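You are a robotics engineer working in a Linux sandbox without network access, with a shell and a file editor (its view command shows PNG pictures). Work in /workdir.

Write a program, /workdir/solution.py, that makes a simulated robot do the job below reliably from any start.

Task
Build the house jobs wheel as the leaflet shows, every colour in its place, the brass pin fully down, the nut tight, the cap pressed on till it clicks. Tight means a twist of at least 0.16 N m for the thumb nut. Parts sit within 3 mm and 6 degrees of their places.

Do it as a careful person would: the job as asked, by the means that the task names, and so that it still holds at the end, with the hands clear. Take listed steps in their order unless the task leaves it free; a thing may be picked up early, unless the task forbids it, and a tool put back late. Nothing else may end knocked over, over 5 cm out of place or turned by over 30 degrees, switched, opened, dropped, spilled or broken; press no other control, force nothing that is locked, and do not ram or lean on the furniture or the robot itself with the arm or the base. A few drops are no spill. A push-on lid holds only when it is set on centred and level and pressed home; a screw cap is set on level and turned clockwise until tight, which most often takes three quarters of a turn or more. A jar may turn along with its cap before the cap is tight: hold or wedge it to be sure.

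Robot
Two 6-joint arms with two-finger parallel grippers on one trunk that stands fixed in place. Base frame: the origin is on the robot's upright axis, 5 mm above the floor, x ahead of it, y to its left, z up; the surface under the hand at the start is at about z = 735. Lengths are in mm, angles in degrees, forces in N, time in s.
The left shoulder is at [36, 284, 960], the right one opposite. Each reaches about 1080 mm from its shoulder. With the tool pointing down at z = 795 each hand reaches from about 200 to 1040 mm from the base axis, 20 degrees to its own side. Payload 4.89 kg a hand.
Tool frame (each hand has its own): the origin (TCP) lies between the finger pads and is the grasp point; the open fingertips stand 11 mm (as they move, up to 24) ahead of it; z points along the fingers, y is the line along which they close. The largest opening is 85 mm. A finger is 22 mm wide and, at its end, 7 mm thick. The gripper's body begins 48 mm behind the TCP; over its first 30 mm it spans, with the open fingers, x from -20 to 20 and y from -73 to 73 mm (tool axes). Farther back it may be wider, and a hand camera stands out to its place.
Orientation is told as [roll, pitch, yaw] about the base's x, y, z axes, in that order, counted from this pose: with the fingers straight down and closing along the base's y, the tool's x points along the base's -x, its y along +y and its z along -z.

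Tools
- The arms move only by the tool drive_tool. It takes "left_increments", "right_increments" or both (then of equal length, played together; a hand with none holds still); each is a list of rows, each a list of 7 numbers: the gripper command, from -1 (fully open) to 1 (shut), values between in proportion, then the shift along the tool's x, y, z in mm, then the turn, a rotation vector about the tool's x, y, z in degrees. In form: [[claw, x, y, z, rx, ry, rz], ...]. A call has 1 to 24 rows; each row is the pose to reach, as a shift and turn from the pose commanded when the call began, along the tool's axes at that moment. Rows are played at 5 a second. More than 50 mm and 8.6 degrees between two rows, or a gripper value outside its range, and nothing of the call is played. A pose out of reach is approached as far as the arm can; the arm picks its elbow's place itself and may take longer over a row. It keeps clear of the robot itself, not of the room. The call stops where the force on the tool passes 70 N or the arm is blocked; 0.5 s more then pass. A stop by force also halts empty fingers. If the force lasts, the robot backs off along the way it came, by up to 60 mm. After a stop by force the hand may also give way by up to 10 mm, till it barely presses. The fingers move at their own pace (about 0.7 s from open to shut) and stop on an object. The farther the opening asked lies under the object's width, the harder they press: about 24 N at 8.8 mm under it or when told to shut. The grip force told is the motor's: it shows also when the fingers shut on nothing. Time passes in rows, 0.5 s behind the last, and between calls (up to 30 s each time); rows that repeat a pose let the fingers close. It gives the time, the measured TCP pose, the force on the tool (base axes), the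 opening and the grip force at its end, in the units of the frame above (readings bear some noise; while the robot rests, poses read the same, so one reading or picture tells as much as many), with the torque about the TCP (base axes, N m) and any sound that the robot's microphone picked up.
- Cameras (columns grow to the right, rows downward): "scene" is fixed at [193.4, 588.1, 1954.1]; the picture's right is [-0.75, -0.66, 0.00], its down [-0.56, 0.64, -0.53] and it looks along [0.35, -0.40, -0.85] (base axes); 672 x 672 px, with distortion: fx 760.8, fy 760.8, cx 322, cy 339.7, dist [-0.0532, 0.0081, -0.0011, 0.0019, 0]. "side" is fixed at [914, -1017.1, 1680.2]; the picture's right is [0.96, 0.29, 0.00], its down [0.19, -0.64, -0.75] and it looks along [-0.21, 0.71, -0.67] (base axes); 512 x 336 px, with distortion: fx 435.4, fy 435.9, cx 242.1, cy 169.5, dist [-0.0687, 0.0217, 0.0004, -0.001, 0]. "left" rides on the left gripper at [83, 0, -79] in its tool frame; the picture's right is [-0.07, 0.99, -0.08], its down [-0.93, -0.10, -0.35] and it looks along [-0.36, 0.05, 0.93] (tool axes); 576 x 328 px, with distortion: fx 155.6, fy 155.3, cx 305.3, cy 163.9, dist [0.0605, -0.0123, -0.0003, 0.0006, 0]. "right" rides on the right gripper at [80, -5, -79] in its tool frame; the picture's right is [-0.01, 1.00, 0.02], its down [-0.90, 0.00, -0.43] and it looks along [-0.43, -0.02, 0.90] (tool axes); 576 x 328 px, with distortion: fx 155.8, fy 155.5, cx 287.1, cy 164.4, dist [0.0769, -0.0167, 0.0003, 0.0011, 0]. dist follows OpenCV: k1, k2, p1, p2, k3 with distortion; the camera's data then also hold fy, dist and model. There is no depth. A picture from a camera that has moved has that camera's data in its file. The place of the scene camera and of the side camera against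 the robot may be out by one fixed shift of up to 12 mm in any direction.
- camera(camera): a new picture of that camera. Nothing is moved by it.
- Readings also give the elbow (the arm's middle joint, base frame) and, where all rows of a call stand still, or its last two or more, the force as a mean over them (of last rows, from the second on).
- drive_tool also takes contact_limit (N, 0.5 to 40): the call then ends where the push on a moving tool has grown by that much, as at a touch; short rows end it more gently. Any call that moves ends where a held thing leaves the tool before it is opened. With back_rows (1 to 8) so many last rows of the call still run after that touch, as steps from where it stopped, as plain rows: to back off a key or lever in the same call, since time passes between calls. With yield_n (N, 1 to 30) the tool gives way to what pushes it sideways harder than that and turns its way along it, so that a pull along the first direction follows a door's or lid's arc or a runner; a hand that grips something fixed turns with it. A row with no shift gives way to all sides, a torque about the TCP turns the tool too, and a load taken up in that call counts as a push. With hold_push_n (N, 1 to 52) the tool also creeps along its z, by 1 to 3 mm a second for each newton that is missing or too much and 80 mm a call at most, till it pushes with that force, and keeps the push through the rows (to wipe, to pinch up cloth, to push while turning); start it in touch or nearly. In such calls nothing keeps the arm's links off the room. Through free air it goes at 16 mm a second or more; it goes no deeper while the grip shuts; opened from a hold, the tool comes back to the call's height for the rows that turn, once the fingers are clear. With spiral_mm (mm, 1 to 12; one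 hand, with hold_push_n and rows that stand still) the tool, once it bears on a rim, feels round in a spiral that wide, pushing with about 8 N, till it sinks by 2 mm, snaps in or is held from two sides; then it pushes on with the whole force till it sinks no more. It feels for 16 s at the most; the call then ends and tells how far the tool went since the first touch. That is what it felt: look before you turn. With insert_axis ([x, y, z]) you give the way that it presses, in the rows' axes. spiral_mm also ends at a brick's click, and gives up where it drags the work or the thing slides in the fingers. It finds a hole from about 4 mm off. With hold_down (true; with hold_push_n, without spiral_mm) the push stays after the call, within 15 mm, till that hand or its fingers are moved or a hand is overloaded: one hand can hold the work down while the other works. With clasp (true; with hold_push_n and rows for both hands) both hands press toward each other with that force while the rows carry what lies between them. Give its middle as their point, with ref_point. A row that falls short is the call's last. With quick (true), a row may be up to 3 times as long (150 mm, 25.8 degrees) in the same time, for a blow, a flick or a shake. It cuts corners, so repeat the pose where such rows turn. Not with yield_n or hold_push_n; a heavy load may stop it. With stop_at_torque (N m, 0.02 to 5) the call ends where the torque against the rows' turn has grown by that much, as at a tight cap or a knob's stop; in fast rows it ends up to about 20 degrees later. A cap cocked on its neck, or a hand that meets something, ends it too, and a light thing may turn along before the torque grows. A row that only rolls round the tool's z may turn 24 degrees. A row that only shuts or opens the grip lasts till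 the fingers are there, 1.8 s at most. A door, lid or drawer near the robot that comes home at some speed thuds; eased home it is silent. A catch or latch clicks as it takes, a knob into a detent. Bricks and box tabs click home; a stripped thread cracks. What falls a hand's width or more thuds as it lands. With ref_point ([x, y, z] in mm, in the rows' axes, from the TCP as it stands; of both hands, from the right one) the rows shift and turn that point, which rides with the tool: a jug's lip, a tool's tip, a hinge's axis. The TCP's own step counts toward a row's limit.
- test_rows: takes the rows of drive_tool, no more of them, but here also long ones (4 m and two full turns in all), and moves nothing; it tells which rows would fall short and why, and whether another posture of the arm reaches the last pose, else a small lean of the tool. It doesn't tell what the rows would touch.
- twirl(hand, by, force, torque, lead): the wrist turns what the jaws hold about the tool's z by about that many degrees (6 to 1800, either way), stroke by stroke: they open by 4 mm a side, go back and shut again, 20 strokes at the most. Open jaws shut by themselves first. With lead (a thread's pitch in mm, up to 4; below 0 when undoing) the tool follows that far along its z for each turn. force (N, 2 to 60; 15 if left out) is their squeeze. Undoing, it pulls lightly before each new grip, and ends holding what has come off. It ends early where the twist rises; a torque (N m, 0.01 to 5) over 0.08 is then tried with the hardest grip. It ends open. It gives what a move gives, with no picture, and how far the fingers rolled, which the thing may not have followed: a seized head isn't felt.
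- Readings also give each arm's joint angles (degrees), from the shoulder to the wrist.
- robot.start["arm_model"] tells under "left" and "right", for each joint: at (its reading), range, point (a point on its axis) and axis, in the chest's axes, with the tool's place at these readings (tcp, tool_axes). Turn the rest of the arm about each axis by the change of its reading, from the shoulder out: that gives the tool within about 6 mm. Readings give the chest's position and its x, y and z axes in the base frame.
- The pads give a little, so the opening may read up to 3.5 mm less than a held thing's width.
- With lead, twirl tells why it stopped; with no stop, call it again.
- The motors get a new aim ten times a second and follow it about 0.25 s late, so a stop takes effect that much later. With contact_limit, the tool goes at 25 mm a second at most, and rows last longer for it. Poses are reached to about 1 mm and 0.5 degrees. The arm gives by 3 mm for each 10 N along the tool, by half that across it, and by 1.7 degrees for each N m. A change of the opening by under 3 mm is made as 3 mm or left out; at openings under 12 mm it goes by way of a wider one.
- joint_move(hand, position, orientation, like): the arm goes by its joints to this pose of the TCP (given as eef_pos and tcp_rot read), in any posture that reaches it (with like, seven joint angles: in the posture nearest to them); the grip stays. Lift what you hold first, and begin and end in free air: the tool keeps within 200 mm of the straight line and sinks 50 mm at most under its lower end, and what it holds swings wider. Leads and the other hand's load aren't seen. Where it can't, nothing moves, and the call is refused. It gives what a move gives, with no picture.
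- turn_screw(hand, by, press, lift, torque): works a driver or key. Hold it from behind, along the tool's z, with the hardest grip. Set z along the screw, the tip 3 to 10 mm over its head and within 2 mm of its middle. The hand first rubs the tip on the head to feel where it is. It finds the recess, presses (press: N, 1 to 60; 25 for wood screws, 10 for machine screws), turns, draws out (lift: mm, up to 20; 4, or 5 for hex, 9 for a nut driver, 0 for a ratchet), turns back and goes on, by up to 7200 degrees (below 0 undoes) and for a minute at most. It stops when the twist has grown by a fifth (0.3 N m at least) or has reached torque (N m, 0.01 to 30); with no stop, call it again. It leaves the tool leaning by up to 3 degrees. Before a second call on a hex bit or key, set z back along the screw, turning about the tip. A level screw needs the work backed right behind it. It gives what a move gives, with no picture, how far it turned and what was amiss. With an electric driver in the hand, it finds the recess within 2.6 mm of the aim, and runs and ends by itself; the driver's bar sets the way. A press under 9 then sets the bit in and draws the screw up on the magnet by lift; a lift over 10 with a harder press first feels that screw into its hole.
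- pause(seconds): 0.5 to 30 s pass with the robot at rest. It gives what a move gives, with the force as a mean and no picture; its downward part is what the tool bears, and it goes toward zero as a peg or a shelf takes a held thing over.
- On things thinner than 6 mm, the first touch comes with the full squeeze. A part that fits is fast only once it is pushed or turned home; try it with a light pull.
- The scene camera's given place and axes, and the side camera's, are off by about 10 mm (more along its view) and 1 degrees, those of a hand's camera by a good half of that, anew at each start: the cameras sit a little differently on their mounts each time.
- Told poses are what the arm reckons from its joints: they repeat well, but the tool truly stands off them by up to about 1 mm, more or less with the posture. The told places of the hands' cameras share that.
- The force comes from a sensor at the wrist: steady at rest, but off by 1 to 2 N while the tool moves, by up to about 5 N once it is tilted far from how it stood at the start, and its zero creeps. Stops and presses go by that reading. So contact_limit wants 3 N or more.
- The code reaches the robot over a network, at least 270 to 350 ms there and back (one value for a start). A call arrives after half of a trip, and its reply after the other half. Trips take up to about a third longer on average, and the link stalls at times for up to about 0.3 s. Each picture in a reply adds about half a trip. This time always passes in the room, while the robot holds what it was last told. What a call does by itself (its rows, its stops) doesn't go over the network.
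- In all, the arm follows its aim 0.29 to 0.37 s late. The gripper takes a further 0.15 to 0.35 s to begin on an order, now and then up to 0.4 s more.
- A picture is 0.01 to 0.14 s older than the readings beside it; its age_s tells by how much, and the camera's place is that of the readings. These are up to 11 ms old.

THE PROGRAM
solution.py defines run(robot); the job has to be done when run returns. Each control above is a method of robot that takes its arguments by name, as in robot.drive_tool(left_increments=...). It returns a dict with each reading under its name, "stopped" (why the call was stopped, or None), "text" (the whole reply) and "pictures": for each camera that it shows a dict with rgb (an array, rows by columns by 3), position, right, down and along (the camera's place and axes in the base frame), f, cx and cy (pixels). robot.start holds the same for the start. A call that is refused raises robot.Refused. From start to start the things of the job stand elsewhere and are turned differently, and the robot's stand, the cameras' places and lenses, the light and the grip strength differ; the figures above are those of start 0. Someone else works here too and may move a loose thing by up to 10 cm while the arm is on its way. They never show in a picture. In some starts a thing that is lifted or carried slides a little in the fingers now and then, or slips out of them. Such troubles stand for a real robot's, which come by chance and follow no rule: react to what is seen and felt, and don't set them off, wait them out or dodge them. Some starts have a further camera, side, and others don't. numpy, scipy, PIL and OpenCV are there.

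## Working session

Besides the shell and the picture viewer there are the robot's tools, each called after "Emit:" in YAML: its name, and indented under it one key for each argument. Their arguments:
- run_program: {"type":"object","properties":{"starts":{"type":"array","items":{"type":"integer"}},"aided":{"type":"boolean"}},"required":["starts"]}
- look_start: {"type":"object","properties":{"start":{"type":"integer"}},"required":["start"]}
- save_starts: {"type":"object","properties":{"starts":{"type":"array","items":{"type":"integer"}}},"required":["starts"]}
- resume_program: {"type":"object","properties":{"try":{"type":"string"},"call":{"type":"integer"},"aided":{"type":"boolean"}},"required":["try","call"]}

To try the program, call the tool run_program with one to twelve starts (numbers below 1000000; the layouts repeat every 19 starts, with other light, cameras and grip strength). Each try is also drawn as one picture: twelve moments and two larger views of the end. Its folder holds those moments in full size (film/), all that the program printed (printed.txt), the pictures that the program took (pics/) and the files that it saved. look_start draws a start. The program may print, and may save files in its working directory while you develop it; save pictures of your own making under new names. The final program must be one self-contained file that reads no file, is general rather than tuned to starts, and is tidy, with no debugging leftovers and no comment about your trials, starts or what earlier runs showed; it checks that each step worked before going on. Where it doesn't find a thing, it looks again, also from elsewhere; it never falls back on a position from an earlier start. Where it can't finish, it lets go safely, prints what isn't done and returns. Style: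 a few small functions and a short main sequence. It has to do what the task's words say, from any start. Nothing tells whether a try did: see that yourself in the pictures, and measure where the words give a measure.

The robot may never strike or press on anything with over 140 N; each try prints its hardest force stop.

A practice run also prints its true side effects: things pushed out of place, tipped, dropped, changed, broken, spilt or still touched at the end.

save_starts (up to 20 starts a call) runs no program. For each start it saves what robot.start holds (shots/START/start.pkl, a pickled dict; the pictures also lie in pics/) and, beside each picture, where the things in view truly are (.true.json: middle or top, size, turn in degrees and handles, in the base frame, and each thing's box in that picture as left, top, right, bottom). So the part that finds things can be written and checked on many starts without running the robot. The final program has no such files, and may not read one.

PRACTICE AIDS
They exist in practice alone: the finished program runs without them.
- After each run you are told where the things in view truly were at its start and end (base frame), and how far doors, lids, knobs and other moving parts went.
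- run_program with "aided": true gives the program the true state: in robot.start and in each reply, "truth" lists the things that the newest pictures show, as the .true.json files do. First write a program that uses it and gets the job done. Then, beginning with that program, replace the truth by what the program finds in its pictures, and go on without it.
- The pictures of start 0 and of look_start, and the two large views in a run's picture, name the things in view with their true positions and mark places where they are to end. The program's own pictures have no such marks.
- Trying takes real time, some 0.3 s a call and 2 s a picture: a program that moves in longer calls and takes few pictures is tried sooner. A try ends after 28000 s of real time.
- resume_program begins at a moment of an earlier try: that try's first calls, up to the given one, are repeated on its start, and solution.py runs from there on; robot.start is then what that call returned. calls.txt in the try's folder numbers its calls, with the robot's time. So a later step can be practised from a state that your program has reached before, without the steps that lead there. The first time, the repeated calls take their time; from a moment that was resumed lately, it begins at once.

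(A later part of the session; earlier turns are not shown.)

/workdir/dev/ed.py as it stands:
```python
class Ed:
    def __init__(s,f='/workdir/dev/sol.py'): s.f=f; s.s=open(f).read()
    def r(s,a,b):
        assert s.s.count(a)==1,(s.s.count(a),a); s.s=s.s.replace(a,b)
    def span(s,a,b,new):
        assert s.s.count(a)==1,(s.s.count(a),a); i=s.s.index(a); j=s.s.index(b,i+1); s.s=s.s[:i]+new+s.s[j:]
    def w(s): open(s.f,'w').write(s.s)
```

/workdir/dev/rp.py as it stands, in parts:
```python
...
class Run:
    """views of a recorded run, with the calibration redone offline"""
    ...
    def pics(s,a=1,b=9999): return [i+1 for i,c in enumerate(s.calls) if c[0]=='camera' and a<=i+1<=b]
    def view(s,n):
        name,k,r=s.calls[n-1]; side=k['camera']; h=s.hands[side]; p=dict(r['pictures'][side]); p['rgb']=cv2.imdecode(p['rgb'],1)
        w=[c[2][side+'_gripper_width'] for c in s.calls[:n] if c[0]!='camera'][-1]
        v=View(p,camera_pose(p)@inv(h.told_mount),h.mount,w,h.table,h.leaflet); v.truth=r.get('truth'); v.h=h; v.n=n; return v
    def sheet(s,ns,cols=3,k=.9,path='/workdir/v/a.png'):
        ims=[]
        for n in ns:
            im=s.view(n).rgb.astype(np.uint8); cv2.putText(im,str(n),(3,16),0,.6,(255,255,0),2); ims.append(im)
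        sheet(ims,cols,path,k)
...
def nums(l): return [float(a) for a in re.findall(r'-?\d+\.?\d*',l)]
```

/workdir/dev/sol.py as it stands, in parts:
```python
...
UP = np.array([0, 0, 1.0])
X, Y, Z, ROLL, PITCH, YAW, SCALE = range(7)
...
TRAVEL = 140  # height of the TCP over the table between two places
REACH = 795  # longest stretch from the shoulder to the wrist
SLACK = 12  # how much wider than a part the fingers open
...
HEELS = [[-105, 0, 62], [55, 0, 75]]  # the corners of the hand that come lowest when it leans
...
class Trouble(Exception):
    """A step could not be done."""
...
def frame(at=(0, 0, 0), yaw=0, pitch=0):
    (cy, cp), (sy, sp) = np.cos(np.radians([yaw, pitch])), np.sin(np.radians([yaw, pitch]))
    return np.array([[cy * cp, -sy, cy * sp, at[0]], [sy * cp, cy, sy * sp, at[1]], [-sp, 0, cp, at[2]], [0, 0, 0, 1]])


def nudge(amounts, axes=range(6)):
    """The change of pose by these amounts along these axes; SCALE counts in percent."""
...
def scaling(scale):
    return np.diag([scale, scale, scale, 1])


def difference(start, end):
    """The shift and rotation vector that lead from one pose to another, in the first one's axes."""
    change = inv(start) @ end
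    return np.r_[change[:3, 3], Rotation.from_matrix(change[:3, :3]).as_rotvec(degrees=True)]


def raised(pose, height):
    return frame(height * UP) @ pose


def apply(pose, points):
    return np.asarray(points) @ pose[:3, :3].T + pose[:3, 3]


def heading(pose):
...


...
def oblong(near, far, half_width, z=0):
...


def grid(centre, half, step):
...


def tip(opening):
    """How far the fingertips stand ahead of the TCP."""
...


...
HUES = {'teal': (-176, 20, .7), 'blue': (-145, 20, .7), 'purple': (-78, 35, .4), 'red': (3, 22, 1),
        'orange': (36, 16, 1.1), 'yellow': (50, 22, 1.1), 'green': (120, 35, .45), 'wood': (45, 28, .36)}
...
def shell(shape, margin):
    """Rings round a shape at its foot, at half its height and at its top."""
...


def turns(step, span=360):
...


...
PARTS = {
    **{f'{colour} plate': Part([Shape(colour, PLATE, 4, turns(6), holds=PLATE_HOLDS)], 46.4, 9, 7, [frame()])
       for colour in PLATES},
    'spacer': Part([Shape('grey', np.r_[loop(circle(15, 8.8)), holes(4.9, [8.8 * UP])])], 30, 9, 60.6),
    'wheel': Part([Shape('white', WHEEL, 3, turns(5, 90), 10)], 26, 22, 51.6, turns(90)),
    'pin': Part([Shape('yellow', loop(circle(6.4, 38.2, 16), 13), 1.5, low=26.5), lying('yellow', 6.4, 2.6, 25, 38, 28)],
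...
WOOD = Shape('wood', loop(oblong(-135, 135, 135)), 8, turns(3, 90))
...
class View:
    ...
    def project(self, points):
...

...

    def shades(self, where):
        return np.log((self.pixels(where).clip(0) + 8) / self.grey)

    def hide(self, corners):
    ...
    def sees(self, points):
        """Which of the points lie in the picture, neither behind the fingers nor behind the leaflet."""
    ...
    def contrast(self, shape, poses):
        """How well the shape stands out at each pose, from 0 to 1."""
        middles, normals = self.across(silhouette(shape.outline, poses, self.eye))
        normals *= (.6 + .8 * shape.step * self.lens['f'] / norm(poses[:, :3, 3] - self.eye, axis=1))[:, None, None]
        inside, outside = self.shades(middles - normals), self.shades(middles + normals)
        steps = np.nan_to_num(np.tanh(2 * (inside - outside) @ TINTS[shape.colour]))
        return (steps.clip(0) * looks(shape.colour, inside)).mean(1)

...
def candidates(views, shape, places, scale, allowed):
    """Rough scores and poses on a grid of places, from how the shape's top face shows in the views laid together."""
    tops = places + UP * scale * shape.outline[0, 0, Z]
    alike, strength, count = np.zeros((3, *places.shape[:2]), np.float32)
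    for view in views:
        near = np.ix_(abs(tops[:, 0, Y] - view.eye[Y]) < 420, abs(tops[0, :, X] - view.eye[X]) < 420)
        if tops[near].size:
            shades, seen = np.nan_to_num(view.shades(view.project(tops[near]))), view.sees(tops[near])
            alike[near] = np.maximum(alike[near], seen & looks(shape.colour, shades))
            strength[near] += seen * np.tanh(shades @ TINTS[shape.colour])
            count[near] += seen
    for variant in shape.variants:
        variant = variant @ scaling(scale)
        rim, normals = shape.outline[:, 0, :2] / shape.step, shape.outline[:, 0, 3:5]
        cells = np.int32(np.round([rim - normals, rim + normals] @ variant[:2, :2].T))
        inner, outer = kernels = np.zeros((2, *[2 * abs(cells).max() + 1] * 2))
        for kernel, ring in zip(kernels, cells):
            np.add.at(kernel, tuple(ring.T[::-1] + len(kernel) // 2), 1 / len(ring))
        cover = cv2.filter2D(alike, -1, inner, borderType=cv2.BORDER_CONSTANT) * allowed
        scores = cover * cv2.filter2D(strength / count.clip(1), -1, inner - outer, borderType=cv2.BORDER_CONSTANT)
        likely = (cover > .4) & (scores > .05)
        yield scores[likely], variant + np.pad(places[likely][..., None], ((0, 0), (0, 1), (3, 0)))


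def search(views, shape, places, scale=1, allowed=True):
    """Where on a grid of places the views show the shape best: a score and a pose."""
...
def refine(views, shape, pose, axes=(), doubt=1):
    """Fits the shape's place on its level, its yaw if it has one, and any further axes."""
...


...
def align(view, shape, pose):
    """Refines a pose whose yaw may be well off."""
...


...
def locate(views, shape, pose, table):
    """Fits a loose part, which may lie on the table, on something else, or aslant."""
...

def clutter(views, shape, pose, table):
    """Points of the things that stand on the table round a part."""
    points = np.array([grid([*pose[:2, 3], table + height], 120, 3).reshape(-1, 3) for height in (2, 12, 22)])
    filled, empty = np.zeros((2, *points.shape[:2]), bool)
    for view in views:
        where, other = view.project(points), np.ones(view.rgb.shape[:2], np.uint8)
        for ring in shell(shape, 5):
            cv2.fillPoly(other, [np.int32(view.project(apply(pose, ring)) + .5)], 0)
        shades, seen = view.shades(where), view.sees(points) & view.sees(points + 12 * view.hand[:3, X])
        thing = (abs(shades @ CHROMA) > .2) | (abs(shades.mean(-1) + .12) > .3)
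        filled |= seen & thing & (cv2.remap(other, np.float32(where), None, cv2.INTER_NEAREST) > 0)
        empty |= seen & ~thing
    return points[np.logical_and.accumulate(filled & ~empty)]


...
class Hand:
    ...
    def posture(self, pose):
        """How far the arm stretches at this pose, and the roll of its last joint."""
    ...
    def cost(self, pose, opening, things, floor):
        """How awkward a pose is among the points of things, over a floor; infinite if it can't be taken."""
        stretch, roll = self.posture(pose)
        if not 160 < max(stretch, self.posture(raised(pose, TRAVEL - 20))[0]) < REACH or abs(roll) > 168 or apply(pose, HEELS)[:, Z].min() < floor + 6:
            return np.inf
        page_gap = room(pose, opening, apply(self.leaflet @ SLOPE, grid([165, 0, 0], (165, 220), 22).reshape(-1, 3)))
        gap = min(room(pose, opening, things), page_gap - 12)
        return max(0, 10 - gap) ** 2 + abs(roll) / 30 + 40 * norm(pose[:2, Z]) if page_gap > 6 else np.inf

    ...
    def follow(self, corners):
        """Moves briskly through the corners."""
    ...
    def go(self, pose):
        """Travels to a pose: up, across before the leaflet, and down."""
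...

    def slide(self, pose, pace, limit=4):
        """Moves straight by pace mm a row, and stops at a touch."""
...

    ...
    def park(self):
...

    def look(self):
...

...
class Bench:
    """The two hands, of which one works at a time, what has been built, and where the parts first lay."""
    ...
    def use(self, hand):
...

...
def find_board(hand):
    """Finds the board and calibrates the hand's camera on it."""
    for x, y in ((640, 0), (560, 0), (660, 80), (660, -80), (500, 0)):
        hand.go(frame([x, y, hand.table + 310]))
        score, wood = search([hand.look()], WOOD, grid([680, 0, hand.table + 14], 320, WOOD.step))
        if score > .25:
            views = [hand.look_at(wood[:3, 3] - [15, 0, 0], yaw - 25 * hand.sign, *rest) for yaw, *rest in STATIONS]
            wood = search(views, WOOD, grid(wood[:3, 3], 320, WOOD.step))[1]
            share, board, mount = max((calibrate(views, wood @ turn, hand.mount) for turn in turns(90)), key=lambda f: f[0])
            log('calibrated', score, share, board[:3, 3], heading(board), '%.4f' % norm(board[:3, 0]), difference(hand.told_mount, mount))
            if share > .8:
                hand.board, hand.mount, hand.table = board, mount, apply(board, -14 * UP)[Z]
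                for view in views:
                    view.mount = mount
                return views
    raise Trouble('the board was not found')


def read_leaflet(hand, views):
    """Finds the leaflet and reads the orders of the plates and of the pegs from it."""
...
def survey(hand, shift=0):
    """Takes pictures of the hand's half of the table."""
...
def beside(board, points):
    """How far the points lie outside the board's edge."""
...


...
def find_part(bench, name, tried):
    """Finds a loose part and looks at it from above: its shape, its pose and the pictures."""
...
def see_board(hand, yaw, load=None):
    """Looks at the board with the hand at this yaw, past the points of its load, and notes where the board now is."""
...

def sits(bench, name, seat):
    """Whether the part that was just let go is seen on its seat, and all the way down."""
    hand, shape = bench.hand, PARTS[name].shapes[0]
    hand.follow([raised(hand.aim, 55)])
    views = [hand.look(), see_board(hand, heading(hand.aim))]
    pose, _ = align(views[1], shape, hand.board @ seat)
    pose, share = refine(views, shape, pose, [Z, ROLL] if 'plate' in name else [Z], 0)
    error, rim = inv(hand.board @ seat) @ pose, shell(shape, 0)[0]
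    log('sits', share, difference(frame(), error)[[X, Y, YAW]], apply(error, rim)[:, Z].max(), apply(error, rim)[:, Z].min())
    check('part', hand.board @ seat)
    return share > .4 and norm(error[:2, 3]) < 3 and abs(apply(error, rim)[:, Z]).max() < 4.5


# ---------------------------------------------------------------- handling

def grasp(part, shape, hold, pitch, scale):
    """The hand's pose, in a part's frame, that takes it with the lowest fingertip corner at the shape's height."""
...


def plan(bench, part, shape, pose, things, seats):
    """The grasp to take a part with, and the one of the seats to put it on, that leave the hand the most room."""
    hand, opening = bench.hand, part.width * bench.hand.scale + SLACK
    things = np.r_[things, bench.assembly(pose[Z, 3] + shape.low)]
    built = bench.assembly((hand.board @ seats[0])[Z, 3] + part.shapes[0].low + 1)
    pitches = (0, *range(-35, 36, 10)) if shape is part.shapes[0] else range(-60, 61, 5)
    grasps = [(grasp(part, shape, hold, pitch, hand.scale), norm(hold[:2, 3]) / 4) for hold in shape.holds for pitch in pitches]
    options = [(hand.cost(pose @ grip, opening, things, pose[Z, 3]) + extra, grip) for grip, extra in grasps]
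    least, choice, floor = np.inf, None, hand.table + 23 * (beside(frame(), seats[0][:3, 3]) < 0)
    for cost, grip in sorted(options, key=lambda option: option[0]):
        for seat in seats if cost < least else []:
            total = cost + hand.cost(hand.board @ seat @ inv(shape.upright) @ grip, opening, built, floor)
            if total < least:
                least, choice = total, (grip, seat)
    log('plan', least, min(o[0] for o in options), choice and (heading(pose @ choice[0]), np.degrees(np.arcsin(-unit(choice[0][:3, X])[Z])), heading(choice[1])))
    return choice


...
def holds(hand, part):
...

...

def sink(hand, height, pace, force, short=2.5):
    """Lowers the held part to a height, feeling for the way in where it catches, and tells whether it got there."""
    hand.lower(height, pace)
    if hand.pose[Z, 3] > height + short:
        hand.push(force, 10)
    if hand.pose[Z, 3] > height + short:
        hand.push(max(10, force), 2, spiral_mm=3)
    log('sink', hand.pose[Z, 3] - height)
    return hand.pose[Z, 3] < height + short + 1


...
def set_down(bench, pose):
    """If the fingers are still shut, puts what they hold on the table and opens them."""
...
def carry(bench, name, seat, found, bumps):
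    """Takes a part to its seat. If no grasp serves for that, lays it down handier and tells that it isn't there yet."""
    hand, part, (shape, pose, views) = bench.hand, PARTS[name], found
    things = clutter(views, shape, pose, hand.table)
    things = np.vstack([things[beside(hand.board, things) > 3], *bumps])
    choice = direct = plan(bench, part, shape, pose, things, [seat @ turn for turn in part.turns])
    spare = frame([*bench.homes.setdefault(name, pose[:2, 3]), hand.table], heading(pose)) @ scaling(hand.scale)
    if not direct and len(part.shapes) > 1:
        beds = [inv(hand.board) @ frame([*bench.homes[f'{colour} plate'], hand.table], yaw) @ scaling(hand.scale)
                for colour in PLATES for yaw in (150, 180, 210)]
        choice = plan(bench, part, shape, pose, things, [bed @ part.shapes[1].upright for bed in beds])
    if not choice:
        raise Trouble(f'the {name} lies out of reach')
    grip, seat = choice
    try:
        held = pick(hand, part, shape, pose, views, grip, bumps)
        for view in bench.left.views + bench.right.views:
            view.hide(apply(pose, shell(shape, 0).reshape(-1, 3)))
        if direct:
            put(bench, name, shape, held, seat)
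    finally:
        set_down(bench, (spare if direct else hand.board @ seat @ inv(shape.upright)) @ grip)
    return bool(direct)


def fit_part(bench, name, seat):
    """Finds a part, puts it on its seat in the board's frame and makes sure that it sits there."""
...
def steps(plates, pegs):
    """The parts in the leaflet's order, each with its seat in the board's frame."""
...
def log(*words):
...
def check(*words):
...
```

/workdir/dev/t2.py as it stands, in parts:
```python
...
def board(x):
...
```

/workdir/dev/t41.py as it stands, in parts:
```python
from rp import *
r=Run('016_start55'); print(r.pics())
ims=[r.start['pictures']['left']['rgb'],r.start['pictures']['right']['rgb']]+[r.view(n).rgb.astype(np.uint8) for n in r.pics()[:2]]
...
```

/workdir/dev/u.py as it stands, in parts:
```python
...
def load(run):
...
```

```bash
cd /workdir/dev; cat > e50.py <<'E'
from ed import Ed
e=Ed()
e.r('''    def shades(self, where):
        return np.log((self.pixels(where).clip(0) + 8) / self.grey)
''','''    def shades(self, where, sought=None):
        """Log ratios to the table's grey. Where the camera is dazzled, a sought colour has the benefit of the doubt."""
        pixels = self.pixels(where).clip(0)
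        shades, full = np.log((pixels + 8) / self.grey), pixels > 248
        if sought in HUES:
            return shades + (full & ~full[..., 2:]) * np.float32([.2, .08, 0])
        return shades + .2 * full.all(-1, keepdims=True) if sought == 'white' else shades
''')
e.r("inside, outside = self.shades(middles - normals), self.shades(middles + normals)","inside, outside = (self.shades(middles + side * normals, shape.colour) for side in (-1, 1))")
e.r("np.nan_to_num(view.shades(view.project(tops[near]))), view.sees(tops[near])","np.nan_to_num(view.shades(view.project(tops[near]), shape.colour)), view.sees(tops[near])")
e.span('def sits(','# ---------------------------------------------------------------- handling','''def sits(bench, name, seat):
    """Whether the part that was just let go is seen on its seat and, if it is a large one, all the way down."""
    hand, shape = bench.hand, PARTS[name].shapes[0]
    hand.follow([raised(hand.aim, 55)])
    views = [hand.look(), see_board(hand, heading(hand.aim))]
    pose, share = align(views[1], shape, hand.board @ seat)
    if shape.step > 2:
        pose, share = refine(views, shape, pose, [Z, ROLL] if 'plate' in name else [Z], 0)
    error, rim = inv(hand.board @ seat) @ pose, shell(shape, 0)[0]
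    log('sits', share, difference(frame(), error)[[X, Y, YAW]], apply(error, rim)[:, Z].max(), apply(error, rim)[:, Z].min())
    check('part', hand.board @ seat)
    return share > .45 and norm(error[:2, 3]) < 3 and abs(apply(error, rim)[:, Z]).max() < 3.5


''')
e.w()
E
python3 e50.py; cat > t42.py <<'E'
from rp import *
r=Run('016_start55')
for n in r.pics():
    v=r.view(n); s,p=search([v],WOOD,grid([680,0,751],320,8)); print(n,v.grey,round(s,2),p[:3,3],heading(p))
# label measure
out=[]
for d in sorted(glob.glob('/workdir/runs/01[456]*')):
    r=Run(d.split('/')[-1]); row=[]
    for l in r.log:
        if ' seek ' in l and 'plate' in l:
            x=nums(l); name=l.split('seek ')[1].split()[0]+' plate'
            if x[10]<.6: continue
            ns=r.pics(1,int(x[0]))[-2:]; vs=[r.view(n) for n in ns]; h=vs[0].h; sh=PARTS[name].shapes[0]
            s,g=search(vs,sh,grid([x[7],x[8],x[9]],100,4),h.scale); pose,share=locate(vs,sh,g,h.table)
            m=[]
            for v in vs:
                pts=apply(pose,grid(9.3*UP,(14,22),1.5)); L=v.shades(v.project(pts)).min(-1)[v.sees(pts)]
                m.append(np.subtract(*np.percentile(L,[95,30])) if len(L)>50 else np.nan)
            row.append(f'{name[:2]} {m[0]:.2f}/{m[1]:.2f}')
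    print(d.split('/')[-1],*row,sep='  ')
E
OMP_NUM_THREADS=1 timeout 550 python3 t42.py
```

```text
3 [188.3  182.35 172.78] 0.36 [672.   0. 751.] 81.0
5 [207.11 201.09 191.37] 0.3 [640.  32. 751.] 81.0
7 [195.59 189.28 179.73] 0.29 [640.  40. 751.] 81.0
9 [194.69 188.53 178.78] 0.3 [672.   0. 751.] 81.0
11 [207.9  201.89 192.06] 0.31 [640.  32. 751.] 81.0
014_start1  pu 0.92/0.90  te 1.01/1.03  or 1.02/1.03  bl 1.25/1.25
014_start10  pu 0.89/0.92  pu 0.89/0.92  pu 0.88/0.92  te 1.17/1.15  or 1.09/1.08  bl 1.18/1.16
014_start11  pu 0.99/1.02  te 1.08/1.10  or 1.27/1.30  or 1.01/1.21  or 1.22/1.44  or 1.02/1.21  bl 1.28/1.26  bl 1.29/1.26  bl 1.31/1.27
014_start16  te 1.10/1.10  pu 0.84/0.81  or 0.90/0.99  bl 1.05/1.05
014_start17  te 1.06/1.06  pu 0.94/0.98  or 1.09/1.12  bl 1.42/1.43
014_start5  pu 1.03/1.00  pu 1.07/1.11  te 1.20/1.20  or 1.18/1.23  bl 1.25/1.37
014_start6  pu 0.95/0.98  pu 0.96/1.00  pu 1.00/1.00  te 1.11/1.10  or 1.23/1.23  or 1.23/1.25  bl 1.29/1.24
014_start8  pu 0.93/0.86  te 0.99/0.93  te 0.96/0.98  or 0.90/0.90  bl 1.22/1.10
015_start11  pu 0.98/1.00  te 1.09/1.11  or 1.26/1.27  or 1.01/1.21  bl 1.27/1.25
015_start12  te 1.23/1.18  pu 0.96/0.99  pu 0.97/0.98  pu 1.03/0.99  or 1.29/1.30  or 1.30/1.29  bl 1.28/1.31
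015_start14  pu 0.84/0.89  te 1.06/1.06  or 1.21/1.17  or 1.04/1.25  or 0.97/1.22  or 1.05/1.25  or 0.93/1.21  bl 1.31/1.27
015_start18  te 0.98/1.03  pu 0.88/0.85  or 1.09/1.11  bl 1.21/1.18
015_start2  te 1.08/1.10  pu 0.94/0.83  or 1.51/1.52  bl 1.26/1.26
015_start4  pu 1.01/0.99  te 1.10/1.08  or 1.20/1.20  bl 1.36/1.36
015_start5  pu 1.00/1.01  te 1.19/1.23  or 1.19/1.15  bl 1.29/1.35
015_start9  te 1.10/1.23  pu 1.05/1.03  or 1.38/1.34  or 1.21/1.45  or 1.25/1.37  or 1.21/1.44  bl 1.45/1.47
016_start38  te 0.98/1.04  pu 0.90/0.91  or 1.12/1.04  bl 1.19/1.13
016_start41  pu 0.83/0.85  te 0.88/0.98  te 0.90/1.01  or 0.89/0.85  bl 0.92/0.88
016_start43  pu 1.03/1.03  te 1.16/1.15  or 1.35/1.34  bl 1.30/1.35
016_start45  te 1.17/1.19  pu 1.06/1.03  pu 1.01/1.04  pu 1.04/1.03  or 1.25/1.18  bl 1.37/1.21
016_start46  pu 0.91/0.94  te 0.94/0.88  or 0.88/0.85  bl 1.30/1.32
016_start48  pu 0.95/0.96  pu 0.95/0.99  pu 0.95/0.92  te 1.10/1.10  or 1.01/0.97  bl 1.31/1.28
016_start51  te 1.08/1.13  pu 0.86/0.81  or 1.19/1.17  bl 1.22/1.19
016_start54  te 1.11/1.08  pu 0.92/0.77  or 1.17/1.12  or 0.07/0.07  bl 1.19/1.15  bl 1.12/1.23
016_start55
016_start72  pu 0.83/0.88  te 1.09/1.11  or 1.27/1.28  bl 1.20/1.18
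```

```bash
cd /workdir/dev; grep -h " calibrated " ../runs/01[56]*/log.txt | awk '{printf "%s/%s ", $4, $5}'; echo; cat > e51.py <<'E'
from ed import Ed
e=Ed()
e.r('''def clutter(views''','''def labelled(views, plate):
    """Whether the white letters show on a plate's upper face."""
    spots = apply(plate, grid(9 * UP, (14, 22), 1.5))
    return any(np.ptp(np.nanpercentile(view.shades(view.project(spots)).min(-1), [30, 95])) > .35 for view in views)


def clutter(views''')
e.r('''        if not 160 < max(stretch, self.posture(raised(pose, TRAVEL - 20))[0]) < REACH or abs(roll) > 168 or apply(pose, HEELS)[:, Z].min() < floor + 6:
''','''        stretch = max(stretch, self.posture(raised(pose, TRAVEL - 20))[0])
        if not 160 < stretch < REACH or abs(roll) > 168 or pose[Z, Z] < .15 or apply(pose, HEELS)[:, Z].min() < floor + 6:
''')
e.r('''def plan(bench, part, shape, pose, things, seats):''','''def plan(bench, hand, part, shape, pose, things, seats):''')
e.r('''    hand, opening = bench.hand, part.width * bench.hand.scale + SLACK
    things = np.r_[things''','''    opening, ground = part.width * hand.scale + SLACK, min(pose[Z, 3], hand.table + 45)
    things = np.r_[things''')
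e.r("hand.cost(pose @ grip, opening, things, pose[Z, 3]) + extra","hand.cost(pose @ grip, opening, things, ground) + extra")
e.r('''def sink(hand''','''def pass_over(bench, part, shape, held, seat):
    """Passes a plate that lay face down to the other hand, which takes it from its face: that hand's grasp."""
    giver, taker = sorted(bench.hands, key=lambda hand: hand is not bench.hand)
    flipped = held @ nudge([part.height, 180], [Z, ROLL])
    fingers = np.r_[oblong(-11, 11, giver.width / 2 + 4, -tip(giver.width)), HEELS]
    offers = [frame([470, 0, giver.table + 250], -60 * giver.sign, -75) @ turn for turn in turns(180)]
    for offer in sorted(offers, key=lambda pose: -(pose @ flipped)[Z, Z].round(1)):
        choice = plan(bench, taker, part, shape, offer @ flipped, apply(offer, fingers), [seat])
        if choice:
            giver.go(offer)
            taker.opening = 85
            taker.go(offer @ flipped @ choice[0] @ frame(60 * UP))
            taker.slide(offer @ flipped @ choice[0], 4, 8)
            taker.grip(0)
            bench.hand, idle = (taker, giver) if holds(taker, part) else (giver, taker)
            log('passed', giver.width, taker.width, giver.reply['left_ft_force'], taker.reply['left_ft_force'], taker.reply['left_joint angles'], taker.reply['right_joint angles'])
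            idle.grip(85)
            idle.follow([idle.aim @ frame(60 * UP)])
            idle.park()
            bench.hand.follow([frame(bench.hand.aim[:3, 3])])
            if idle is giver:
                return choice[0]
    raise Trouble('the plate could not be turned over')


def sink(hand''')
e.r("choice = direct = plan(bench, part,","choice = direct = plan(bench, hand, part,")
e.r("        choice = plan(bench, part, shape, pose, things, [bed","        choice = plan(bench, hand, part, shape, pose, things, [bed")
e.r('''        if direct:
            put(''','''        if 'plate' in name and not labelled(views, pose):
            grip = pass_over(bench, part, shape, held, seat)
            held = inv(grip)
        if direct:
            put(''')
e.r("        if score > .25:\n            views = [hand.look_at","        if score > .18:\n            views = [hand.look_at")
e.w()
E
python3 e51.py; cat mk.sh; cat > flip_test.py <<'E'

# ======== test set-up: turn two plates over gently and lay them down, then fit all four plates
def _run(robot):
    global labelled, put
    bench = Bench(robot)
    hand = bench.use(bench.right)
    plates, pegs = read_leaflet(hand, find_board(hand))
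    survey(hand)
    bench.left.leaflet = hand.leaflet
    find_board(bench.use(bench.left))
    real = labelled, put
    rng = np.random.default_rng(int(abs(robot.start['left_eef_pos'][0] * 10)))
    for i, (name, seat) in enumerate(list(steps(plates, pegs).items())[:4]):
        def lay(bench, name, shape, held, seat):
            h = bench.hand
            T = [t for t in robot.start['truth'] if t['name'] not in ('leaflet',)]
            spots = [np.array([x, y]) for x in range(330, 700, 15) for y in range(-350, 351, 15)]
            spots = [s for s in spots if beside(h.board, [*s, h.table]) > 95 and (s[1] * (1 if i % 2 else -1) > 145) and s[1] * h.sign > -260]
            spot = max(spots, key=lambda s: min(norm(s - t['centre'][:2]) - max(t['size'][:2]) / 2 for t in T if 'centre' in t and max(t['size']) < 260))
            poses = [frame([*spot, h.table], yaw) @ scaling(h.scale) @ inv(held) for yaw in rng.permutation(np.arange(0, 360, 30))]
            pose = next(p for p in poses if h.cost(p, 58, np.empty((0, 3)), h.table) < np.inf)
            log('LAY', spot)
            set_down(bench, pose)
        labelled, put = (lambda *a: False), lay
        log('=====', name)
        try: carry(bench, name, seat, find_part(bench, name, []), [])
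        except Trouble as t: log('TROUBLE', t)
        labelled, put = real
        fit_part(bench, name, seat)
    bench.hand.park()
E
cat sol.py tail.py flip_test.py > ../solution.py; python3 -c "
import pickle; s=pickle.load(open('/workdir/runs/016_start54/calls.pkl','rb'))[0]; print(s['truth'][:3]); print([k for k in s])"
```

```text
0.56/0.95 0.41/0.97 0.53/1.00 0.50/0.97 0.39/0.99 0.56/0.96 0.37/0.97 0.48/0.97 0.71/0.99 0.72/0.99 0.70/0.99 0.65/0.98 0.50/1.00 0.69/0.96 0.74/0.94 0.62/1.00 0.38/0.99 0.65/1.00 0.68/1.00 0.71/0.95 0.52/0.95 0.51/0.97 0.46/0.92 0.49/0.96 0.59/0.97 0.61/0.94 0.66/0.98 0.66/0.95 0.70/0.99 0.73/1.00 0.70/0.99 0.66/0.99 0.30/0.95 0.34/0.98 
cd /workdir/dev && cat sol.py tail.py > ../solution.py && echo "$1" >> ../solution.py && python -c "import ast;ast.parse(open('../solution.py').read())" && (python -m pyflakes sol.py 2>/dev/null; true)
[{'name': 'jobs board', 'centre': [757.0, 41.0, 770.0], 'size': [266.0, 295.0, 73.0], 'yaw': -88.0, 'tilt': 0, 'foot_top_z': [734.0, 807.0]}, {'name': 'dishes plate', 'centre': [968.0, 440.0, 738.0], 'size': [162.0, 63.0, 9.0], 'yaw': 29.0, 'tilt': 0, 'foot_top_z': [734.0, 742.0]}, {'name': 'bins plate', 'centre': [621.0, 356.0, 738.0], 'size': [162.0, 63.0, 9.0], 'yaw': -86.0, 'tilt': 0, 'foot_top_z': [734.0, 742.0]}]
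['stopped', 'text', 'clock', 'left_eef_pos', 'left_tcp_rot', 'left_ft_force', 'left_torque', 'left_gripper_width', 'left_grip_force', 'left_joint angles', 'left_elbow', 'right_eef_pos', 'right_tcp_rot', 'right_ft_force', 'right_torque', 'right_gripper_width', 'right_grip_force', 'right_joint angles', 'right_elbow', 'chest position', 'chest axes', 'truth', 'pictures', 'arm_model']
```

Emit:
run_program:
  starts: [54,55,46]
  aided: true

```text
start 54: the program ran to its end; ended at 399 s after 198 calls; force stops 0; side effects: rw dishes on the floor; picture: runs/017_start54/film.png
truly, at the start (base frame, mm): jobs board middle [757.0, 41.0, 770.0], turned -88.0 degrees; dishes plate middle [968.0, 440.0, 738.0], turned 29.0 degrees; bins plate middle [621.0, 356.0, 738.0], turned -86.0 degrees; hob plate middle [774.0, 453.0, 738.0], turned -82.0 degrees; alarms plate middle [470.0, 198.0, 738.0], turned -101.0 degrees; spacer middle [1047.0, -236.0, 738.0], turned 5.0 degrees; rota wheel middle [824.0, -217.0, 744.0], turned -70.0 degrees; washer middle [888.0, -355.0, 736.0], turned -130.0 degrees; room peg middle [598.0, -394.0, 750.0], turned -25.0 degrees; room peg middle [579.0, -136.0, 750.0], turned -70.0 degrees; room peg middle [602.0, -261.0, 750.0], turned 127.0 degrees; room peg middle [810.0, -326.0, 750.0], turned 173.0 degrees; stop pin middle [824.0, -398.0, 752.0], turned -151.0 degrees; thumb nut middle [559.0, -342.0, 740.0], turned -179.0 degrees; end cap middle [1028.0, -185.0, 741.0], turned 94.0 degrees; peg holder middle [678.0, -242.0, 742.0], turned -84.0 degrees
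truly, at the end (base frame, mm): jobs board middle [766.0, 109.0, 770.0], turned -90.0 degrees; dishes plate middle [-130.0, -575.0, -2.0], turned -101.0 degrees; bins plate middle [621.0, 356.0, 738.0], turned -86.0 degrees; hob plate middle [774.0, 453.0, 738.0], turned -82.0 degrees; alarms plate middle [470.0, 198.0, 738.0], turned -101.0 degrees; spacer middle [1047.0, -236.0, 738.0], turned 5.0 degrees; rota wheel middle [824.0, -217.0, 744.0], turned -70.0 degrees; washer middle [888.0, -355.0, 736.0], turned -130.0 degrees; room peg middle [598.0, -394.0, 750.0], turned -25.0 degrees; room peg middle [579.0, -136.0, 750.0], turned -70.0 degrees; room peg middle [602.0, -261.0, 750.0], turned 127.0 degrees; room peg middle [810.0, -326.0, 750.0], turned 173.0 degrees; stop pin middle [824.0, -398.0, 752.0], turned -151.0 degrees; thumb nut middle [559.0, -342.0, 740.0], turned -179.0 degrees; end cap middle [1028.0, -185.0, 741.0], turned 94.0 degrees; peg holder middle [678.0, -242.0, 742.0], turned -84.0 degrees
Traceback (most recent call last):
  File "solution.py", line 1065, in run
    try: _run(w)
         ~~~~^^^
  File "solution.py", line 1097, in _run
    fit_part(bench, name, seat)
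    ~~~~~~~~^^^^^^^^^^^^^^^^^^^
  File "solution.py", line 984, in fit_part
    found = find_part(bench, name, tried)
  File "solution.py", line 724, in find_part
    raise Trouble(f'the {name} was not found')
<run_path>.Trouble: the teal plate was not found

real 322 clock 398.8 troubles 0 drops 0 spirals 0 snap 0

start 55: the program ran to its end; ended at 422 s after 236 calls; force stops 0; side effects: rw dishes was dropped, not set down; picture: runs/017_start55/film.png
truly, at the start (base frame, mm): jobs board middle [663.0, 20.0, 772.0], turned -98.0 degrees; dishes plate middle [665.0, 242.0, 742.0], turned -61.0 degrees; bins plate middle [929.0, 381.0, 742.0], turned -179.0 degrees; hob plate middle [765.0, 323.0, 742.0], turned -105.0 degrees; alarms plate middle [536.0, 383.0, 742.0], turned -77.0 degrees; spacer middle [476.0, -338.0, 742.0], turned 178.0 degrees; rota wheel middle [756.0, -212.0, 748.0], turned -138.0 degrees; washer middle [925.0, -287.0, 740.0], turned 71.0 degrees; room peg middle [701.0, -479.0, 753.0], turned 100.0 degrees; room peg middle [476.0, -290.0, 753.0], turned -22.0 degrees; room peg middle [870.0, -383.0, 753.0], turned 58.0 degrees; room peg middle [561.0, -358.0, 753.0], turned -21.0 degrees; stop pin middle [945.0, -370.0, 755.0], turned -117.0 degrees; thumb nut middle [973.0, -235.0, 744.0], turned 51.0 degrees; end cap middle [682.0, -435.0, 745.0], turned 173.0 degrees; peg holder middle [630.0, -297.0, 746.0], turned -51.0 degrees
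truly, at the end (base frame, mm): jobs board middle [663.0, 20.0, 772.0], turned -98.0 degrees; dishes plate middle [442.0, 55.0, 767.0], turned 98.0 degrees; bins plate middle [929.0, 381.0, 742.0], turned -179.0 degrees; hob plate middle [765.0, 323.0, 742.0], turned -105.0 degrees; alarms plate middle [536.0, 383.0, 742.0], turned -77.0 degrees; spacer middle [476.0, -338.0, 742.0], turned 178.0 degrees; rota wheel middle [756.0, -212.0, 748.0], turned -138.0 degrees; washer middle [925.0, -287.0, 740.0], turned 71.0 degrees; room peg middle [701.0, -479.0, 753.0], turned 100.0 degrees; room peg middle [476.0, -290.0, 753.0], turned -22.0 degrees; room peg middle [870.0, -383.0, 753.0], turned 58.0 degrees; room peg middle [561.0, -358.0, 753.0], turned -21.0 degrees; stop pin middle [945.0, -370.0, 755.0], turned -117.0 degrees; thumb nut middle [973.0, -235.0, 744.0], turned 51.0 degrees; end cap middle [682.0, -435.0, 745.0], turned 173.0 degrees; peg holder middle [630.0, -297.0, 746.0], turned -51.0 degrees
Traceback (most recent call last):
  File "solution.py", line 1065, in run
    try: _run(w)
         ~~~~^^^
  File "solution.py", line 1097, in _run
    fit_part(bench, name, seat)
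    ~~~~~~~~^^^^^^^^^^^^^^^^^^^
  File "solution.py", line 984, in fit_part
    found = find_part(bench, name, tried)
  File "solution.py", line 724, in find_part
    raise Trouble(f'the {name} was not found')
<run_path>.Trouble: the teal plate was not found

real 350 clock 421.8 troubles 1 drops 1 spirals 0 snap 0

start 46: the program ran to its end; ended at 364 s after 186 calls; force stops 0; side effects: rw alarms on the floor; picture: runs/017_start46/film.png
truly, at the start (base frame, mm): jobs board middle [807.0, 54.0, 779.0], turned -90.0 degrees; alarms plate middle [992.0, 337.0, 747.0], turned -91.0 degrees; bins plate middle [899.0, 279.0, 747.0], turned -76.0 degrees; hob plate middle [742.0, 349.0, 747.0], turned -66.0 degrees; dishes plate middle [588.0, 300.0, 747.0], turned 22.0 degrees; spacer middle [1033.0, -382.0, 747.0], turned -100.0 degrees; rota wheel middle [878.0, -231.0, 753.0], turned -83.0 degrees; washer middle [858.0, -434.0, 745.0], turned -50.0 degrees; room peg middle [714.0, -395.0, 759.0], turned -143.0 degrees; room peg middle [656.0, -357.0, 759.0], turned 23.0 degrees; room peg middle [795.0, -127.0, 759.0], turned -90.0 degrees; room peg middle [586.0, 112.0, 759.0], turned -50.0 degrees; stop pin middle [939.0, -377.0, 761.0], turned 176.0 degrees; thumb nut middle [817.0, -348.0, 750.0], turned 113.0 degrees; end cap middle [788.0, -457.0, 750.0], turned -143.0 degrees; peg holder middle [714.0, -241.0, 752.0], turned -90.0 degrees
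truly, at the end (base frame, mm): 
Traceback (most recent call last):
  File "solution.py", line 1065, in run
    try: _run(w)
         ~~~~^^^
  File "solution.py", line 1097, in _run
    fit_part(bench, name, seat)
    ~~~~~~~~^^^^^^^^^^^^^^^^^^^
  File "solution.py", line 984, in fit_part
    found = find_part(bench, name, tried)
  File "solution.py", line 724, in find_part
    raise Trouble(f'the {name} was not found')
<run_path>.Trouble: the purple plate was not found

real 298 clock 362.9 troubles 0 drops 0 spirals 0 snap 0
```

```bash
cd /workdir/dev; for s in 54 55 46; do echo "## $s"; sed 's/  */ /g' ../runs/017_start$s/log.txt | cut -c1-230 | sed -n '1,22p'; done
```

```text
## 54
 19 34 calibrated 0.74 0.02 [748.54 113.21 733.05] 0.22 0.9835 [ 8.2 -2.56 15.91 0.24 -0.48 0.03]
 37 73 calibrated 0.65 0.99 [751.03 108.66 747.02] 0.07 0.9859 [ 4.33 -1.25 1.52 -0.03 -0.49 0.11]
 41 87 leaflet 0.62 [954.05 65.48 736.71] 5.94 437.72 0.88
 41 87 drawing [0.69 0.41 1.38 0.05] 0.20 (teal purple orange black)
 41 87 drawing [0.64 0.91 1.1 0.4 ] 0.31 (blue red yellow green)
 74 145 calibrated 0.66 0.99 [751.36 108.66 746.83] 0.18 0.9849 [-3.83 2.38 0.3 -0.28 0.29 0.44]
 74 145 ===== teal plate
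 92 181 locate 0.00 1.00 -0.10 1.15 1.00
 92 181 seek teal plate 0.59 [962. 448. 733.04] 0.60 [962.85 448.89 733.04] 1.00 0
 92 181 plan 10.21 4.12 (28.50 -5.00 0.00)
 94 186 locate 0.00 0.98 -0.22 0.68 0.98
 94 186 truth-part [ 0.27 -0.12 0.53] [968.0, 440.0, 738.0] yaw 29.00 tilt 0
 97 194 plan 69.61 49.03 (-113.42 -25.00 0.00)
 102 214 passed 44.80 47.10 [-3.0, 3.4, -2.7] [-4.9, 2.9, -2.6] [15.0, 29.1, 0.0, 136.5, 235.0, 46.8, 165.3] [6.5, 30.6, 0.0, 83.4, 46.8, 35.7, 42.7]
 107 230 LAY [ 330 -185]
 111 240 > r [317.0, -142.9, 758.4] F [0.4, -1.4, 1.5] Tz -0.02 w 58.90 heard: thud, thud, thud
 111 240 ===== teal plate
 112 245 > r [809.7, 108.9, 923.1] F [0.8, -0.7, 0.6] Tz 0.02 w 84.70 heard: thud
## 55
 19 32 calibrated 0.35 0.99 [649.19 22.18 751.27] -8.21 0.9287 [ 1.83 -3. -15.48 0.09 -0.08 0.06]
 23 46 leaflet 0.59 [899.45 31.61 741.77] -2.68 457.40 0.95
 23 46 drawing [0.58 0.38 1. 0.05] 0.22 (teal purple orange black)
 23 46 drawing [0.54 0.81 0.81 0.33] 0.18 (blue red yellow green)
 56 99 calibrated 0.35 0.99 [647.95 22.71 749.89] -8.16 0.9278 [-2.87 2.33 -4.48 -0.74 0.31 0.06]
 56 99 ===== teal plate
 74 131 locate 0.00 0.98 -0.26 0.82 0.98
 74 131 seek teal plate 0.55 [674. 244. 736.9] 0.63 [672.38 246.77 736.9 ] 0.98 0
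 74 131 plan 4.45 1.91 (-61.58 -0.00 0.00)
 76 136 locate 0.00 1.00 -0.56 0.58 1.00
 76 136 truth-part [ 0.8 -0.35 0.93] [665.0, 242.0, 742.0] yaw -61.00 tilt 0
 79 144 plan 76.46 49.74 (-16.97 -35.00 0.00)
 83 158 passed 42.30 43.70 [1.5, -1.1, 0.1] [-0.5, -3.5, -1.5] [15.2, 27.9, 0.0, 136.6, 233.4, 47.3, -14.7] [1.5, 12.5, 0.0, 112.1, 86.0, 21.7, 24.7]
 87 172 LAY [ 330 -155]
 91 181 ===== teal plate
 125 234 locate 0.00 1.00 -1.20 2.11 0.98
 125 234 seek teal plate 0.56 [ 330. -152. 738.27] 0.62 [ 330.79 -153.78 738.27] 1.00 0
 125 234 plan 4.12 2.16 (89.89 -0.00 0.00)
 127 239 locate 0.00 0.98 -0.73 1.08 0.97
 127 239 truth-part [-0.05 0.78 -0.45] [321.0, -153.0, 742.0] yaw 90.00 tilt 180
 130 246 plan 75.84 49.78 (17.35 -35.00 0.00)
 131 250 > r [446.2, -25.9, 969.1] F [1.3, -3.0, -3.9] Tz 0.27 w 0.00 heard: thud | stopped in row 15: the held thing left the tool
## 46
 19 32 calibrated 0.61 0.97 [792.01 54.41 756.21] 0.02 0.9628 [ -4.58 -4.72 -10.28 -0.46 0.02 -0.08]
 23 46 leaflet 0.41 [1031. -21.78 746.23] -2.17 391.46 0.60
 23 46 drawing [0.01 0.06 0.02 0.02] 0.86 (orange teal black purple)
 23 46 drawing [0.01 0.02 0.02 0.01] 3.61 (red yellow green blue)
 28 56 leaflet 0.75 [1033.09 40.4 746.23] -2.07 431.18 1.00
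 28 56 drawing [0.34 0.54 0.92 0.02] 0.14 (purple teal orange black)
 28 56 drawing [0.18 0.48 0.48 0.22] 0.49 (blue red yellow green)
 61 112 calibrated 0.62 0.95 [792.54 54.25 756.29] -0.02 0.9602 [ -3.02 1.38 -10.32 0.2 -0.28 -0.24]
 61 112 ===== purple plate
 79 146 locate 0.00 0.97 -0.70 1.69 0.97
 79 146 seek purple plate 0.63 [1002. 336. 742.85] 0.61 [1001.89 337.11 742.85] 0.97 0
 79 146 plan 51.81 33.30 (-58.93 -25.00 0.00)
 81 150 locate 0.00 0.96 -0.63 1.12 0.96
 81 150 truth-part [-0.08 -0.41 -0.17] [992.0, 337.0, 747.0] yaw -91.00 tilt 0
 84 158 plan 57.61 32.88 (-26.85 -25.00 0.00)
 89 177 passed 43.70 44.90 [-0.4, 0.9, -1.4] [1.5, 2.7, -0.1] [15.3, 27.4, 0.0, 136.6, 233.3, 47.6, 165.3] [5.8, 16.5, 0.0, 111.9, 109.3, 34.7, 39.3]
 94 191 LAY [ 330 -350]
 98 203 > r [339.4, -336.9, 768.6] F [1.4, 1.6, 0.9] Tz -0.02 w 56.90 heard: thud
 98 203 ===== purple plate
```

```bash
cd /workdir/dev; cat > e52.py <<'E'
from ed import Ed
e=Ed()
e.r('''    offers = [frame([470, 0, giver.table + 250], -60 * giver.sign, -75) @ turn for turn in turns(180)]
''','''    meeting = [max(470, giver.board[X, 3] - 220), 0, giver.table + 190]
    offers = [frame(meeting, -60 * giver.sign, -75) @ turn for turn in turns(180)]
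''')
e.w()
e=Ed('flip_test.py')
e.r("range(330, 700, 15)","range(int(h.board[0, 3]) - 290, 700, 15)")
e.w()
E
python3 e52.py; cat sol.py tail.py flip_test.py > ../solution.py; cat > t43.py <<'E'
from rp import *
r=Run('017_start55'); ns=r.pics(131,175); print(ns); r.sheet([ns[4],ns[5],ns[11],ns[12]],2,1.2)
E
python3 t43.py
```

```text
[135, 137, 139, 141, 143, 145, 147, 150, 152, 154, 156, 158, 160, 162, 164, 166, 168, 170, 172, 174]
```

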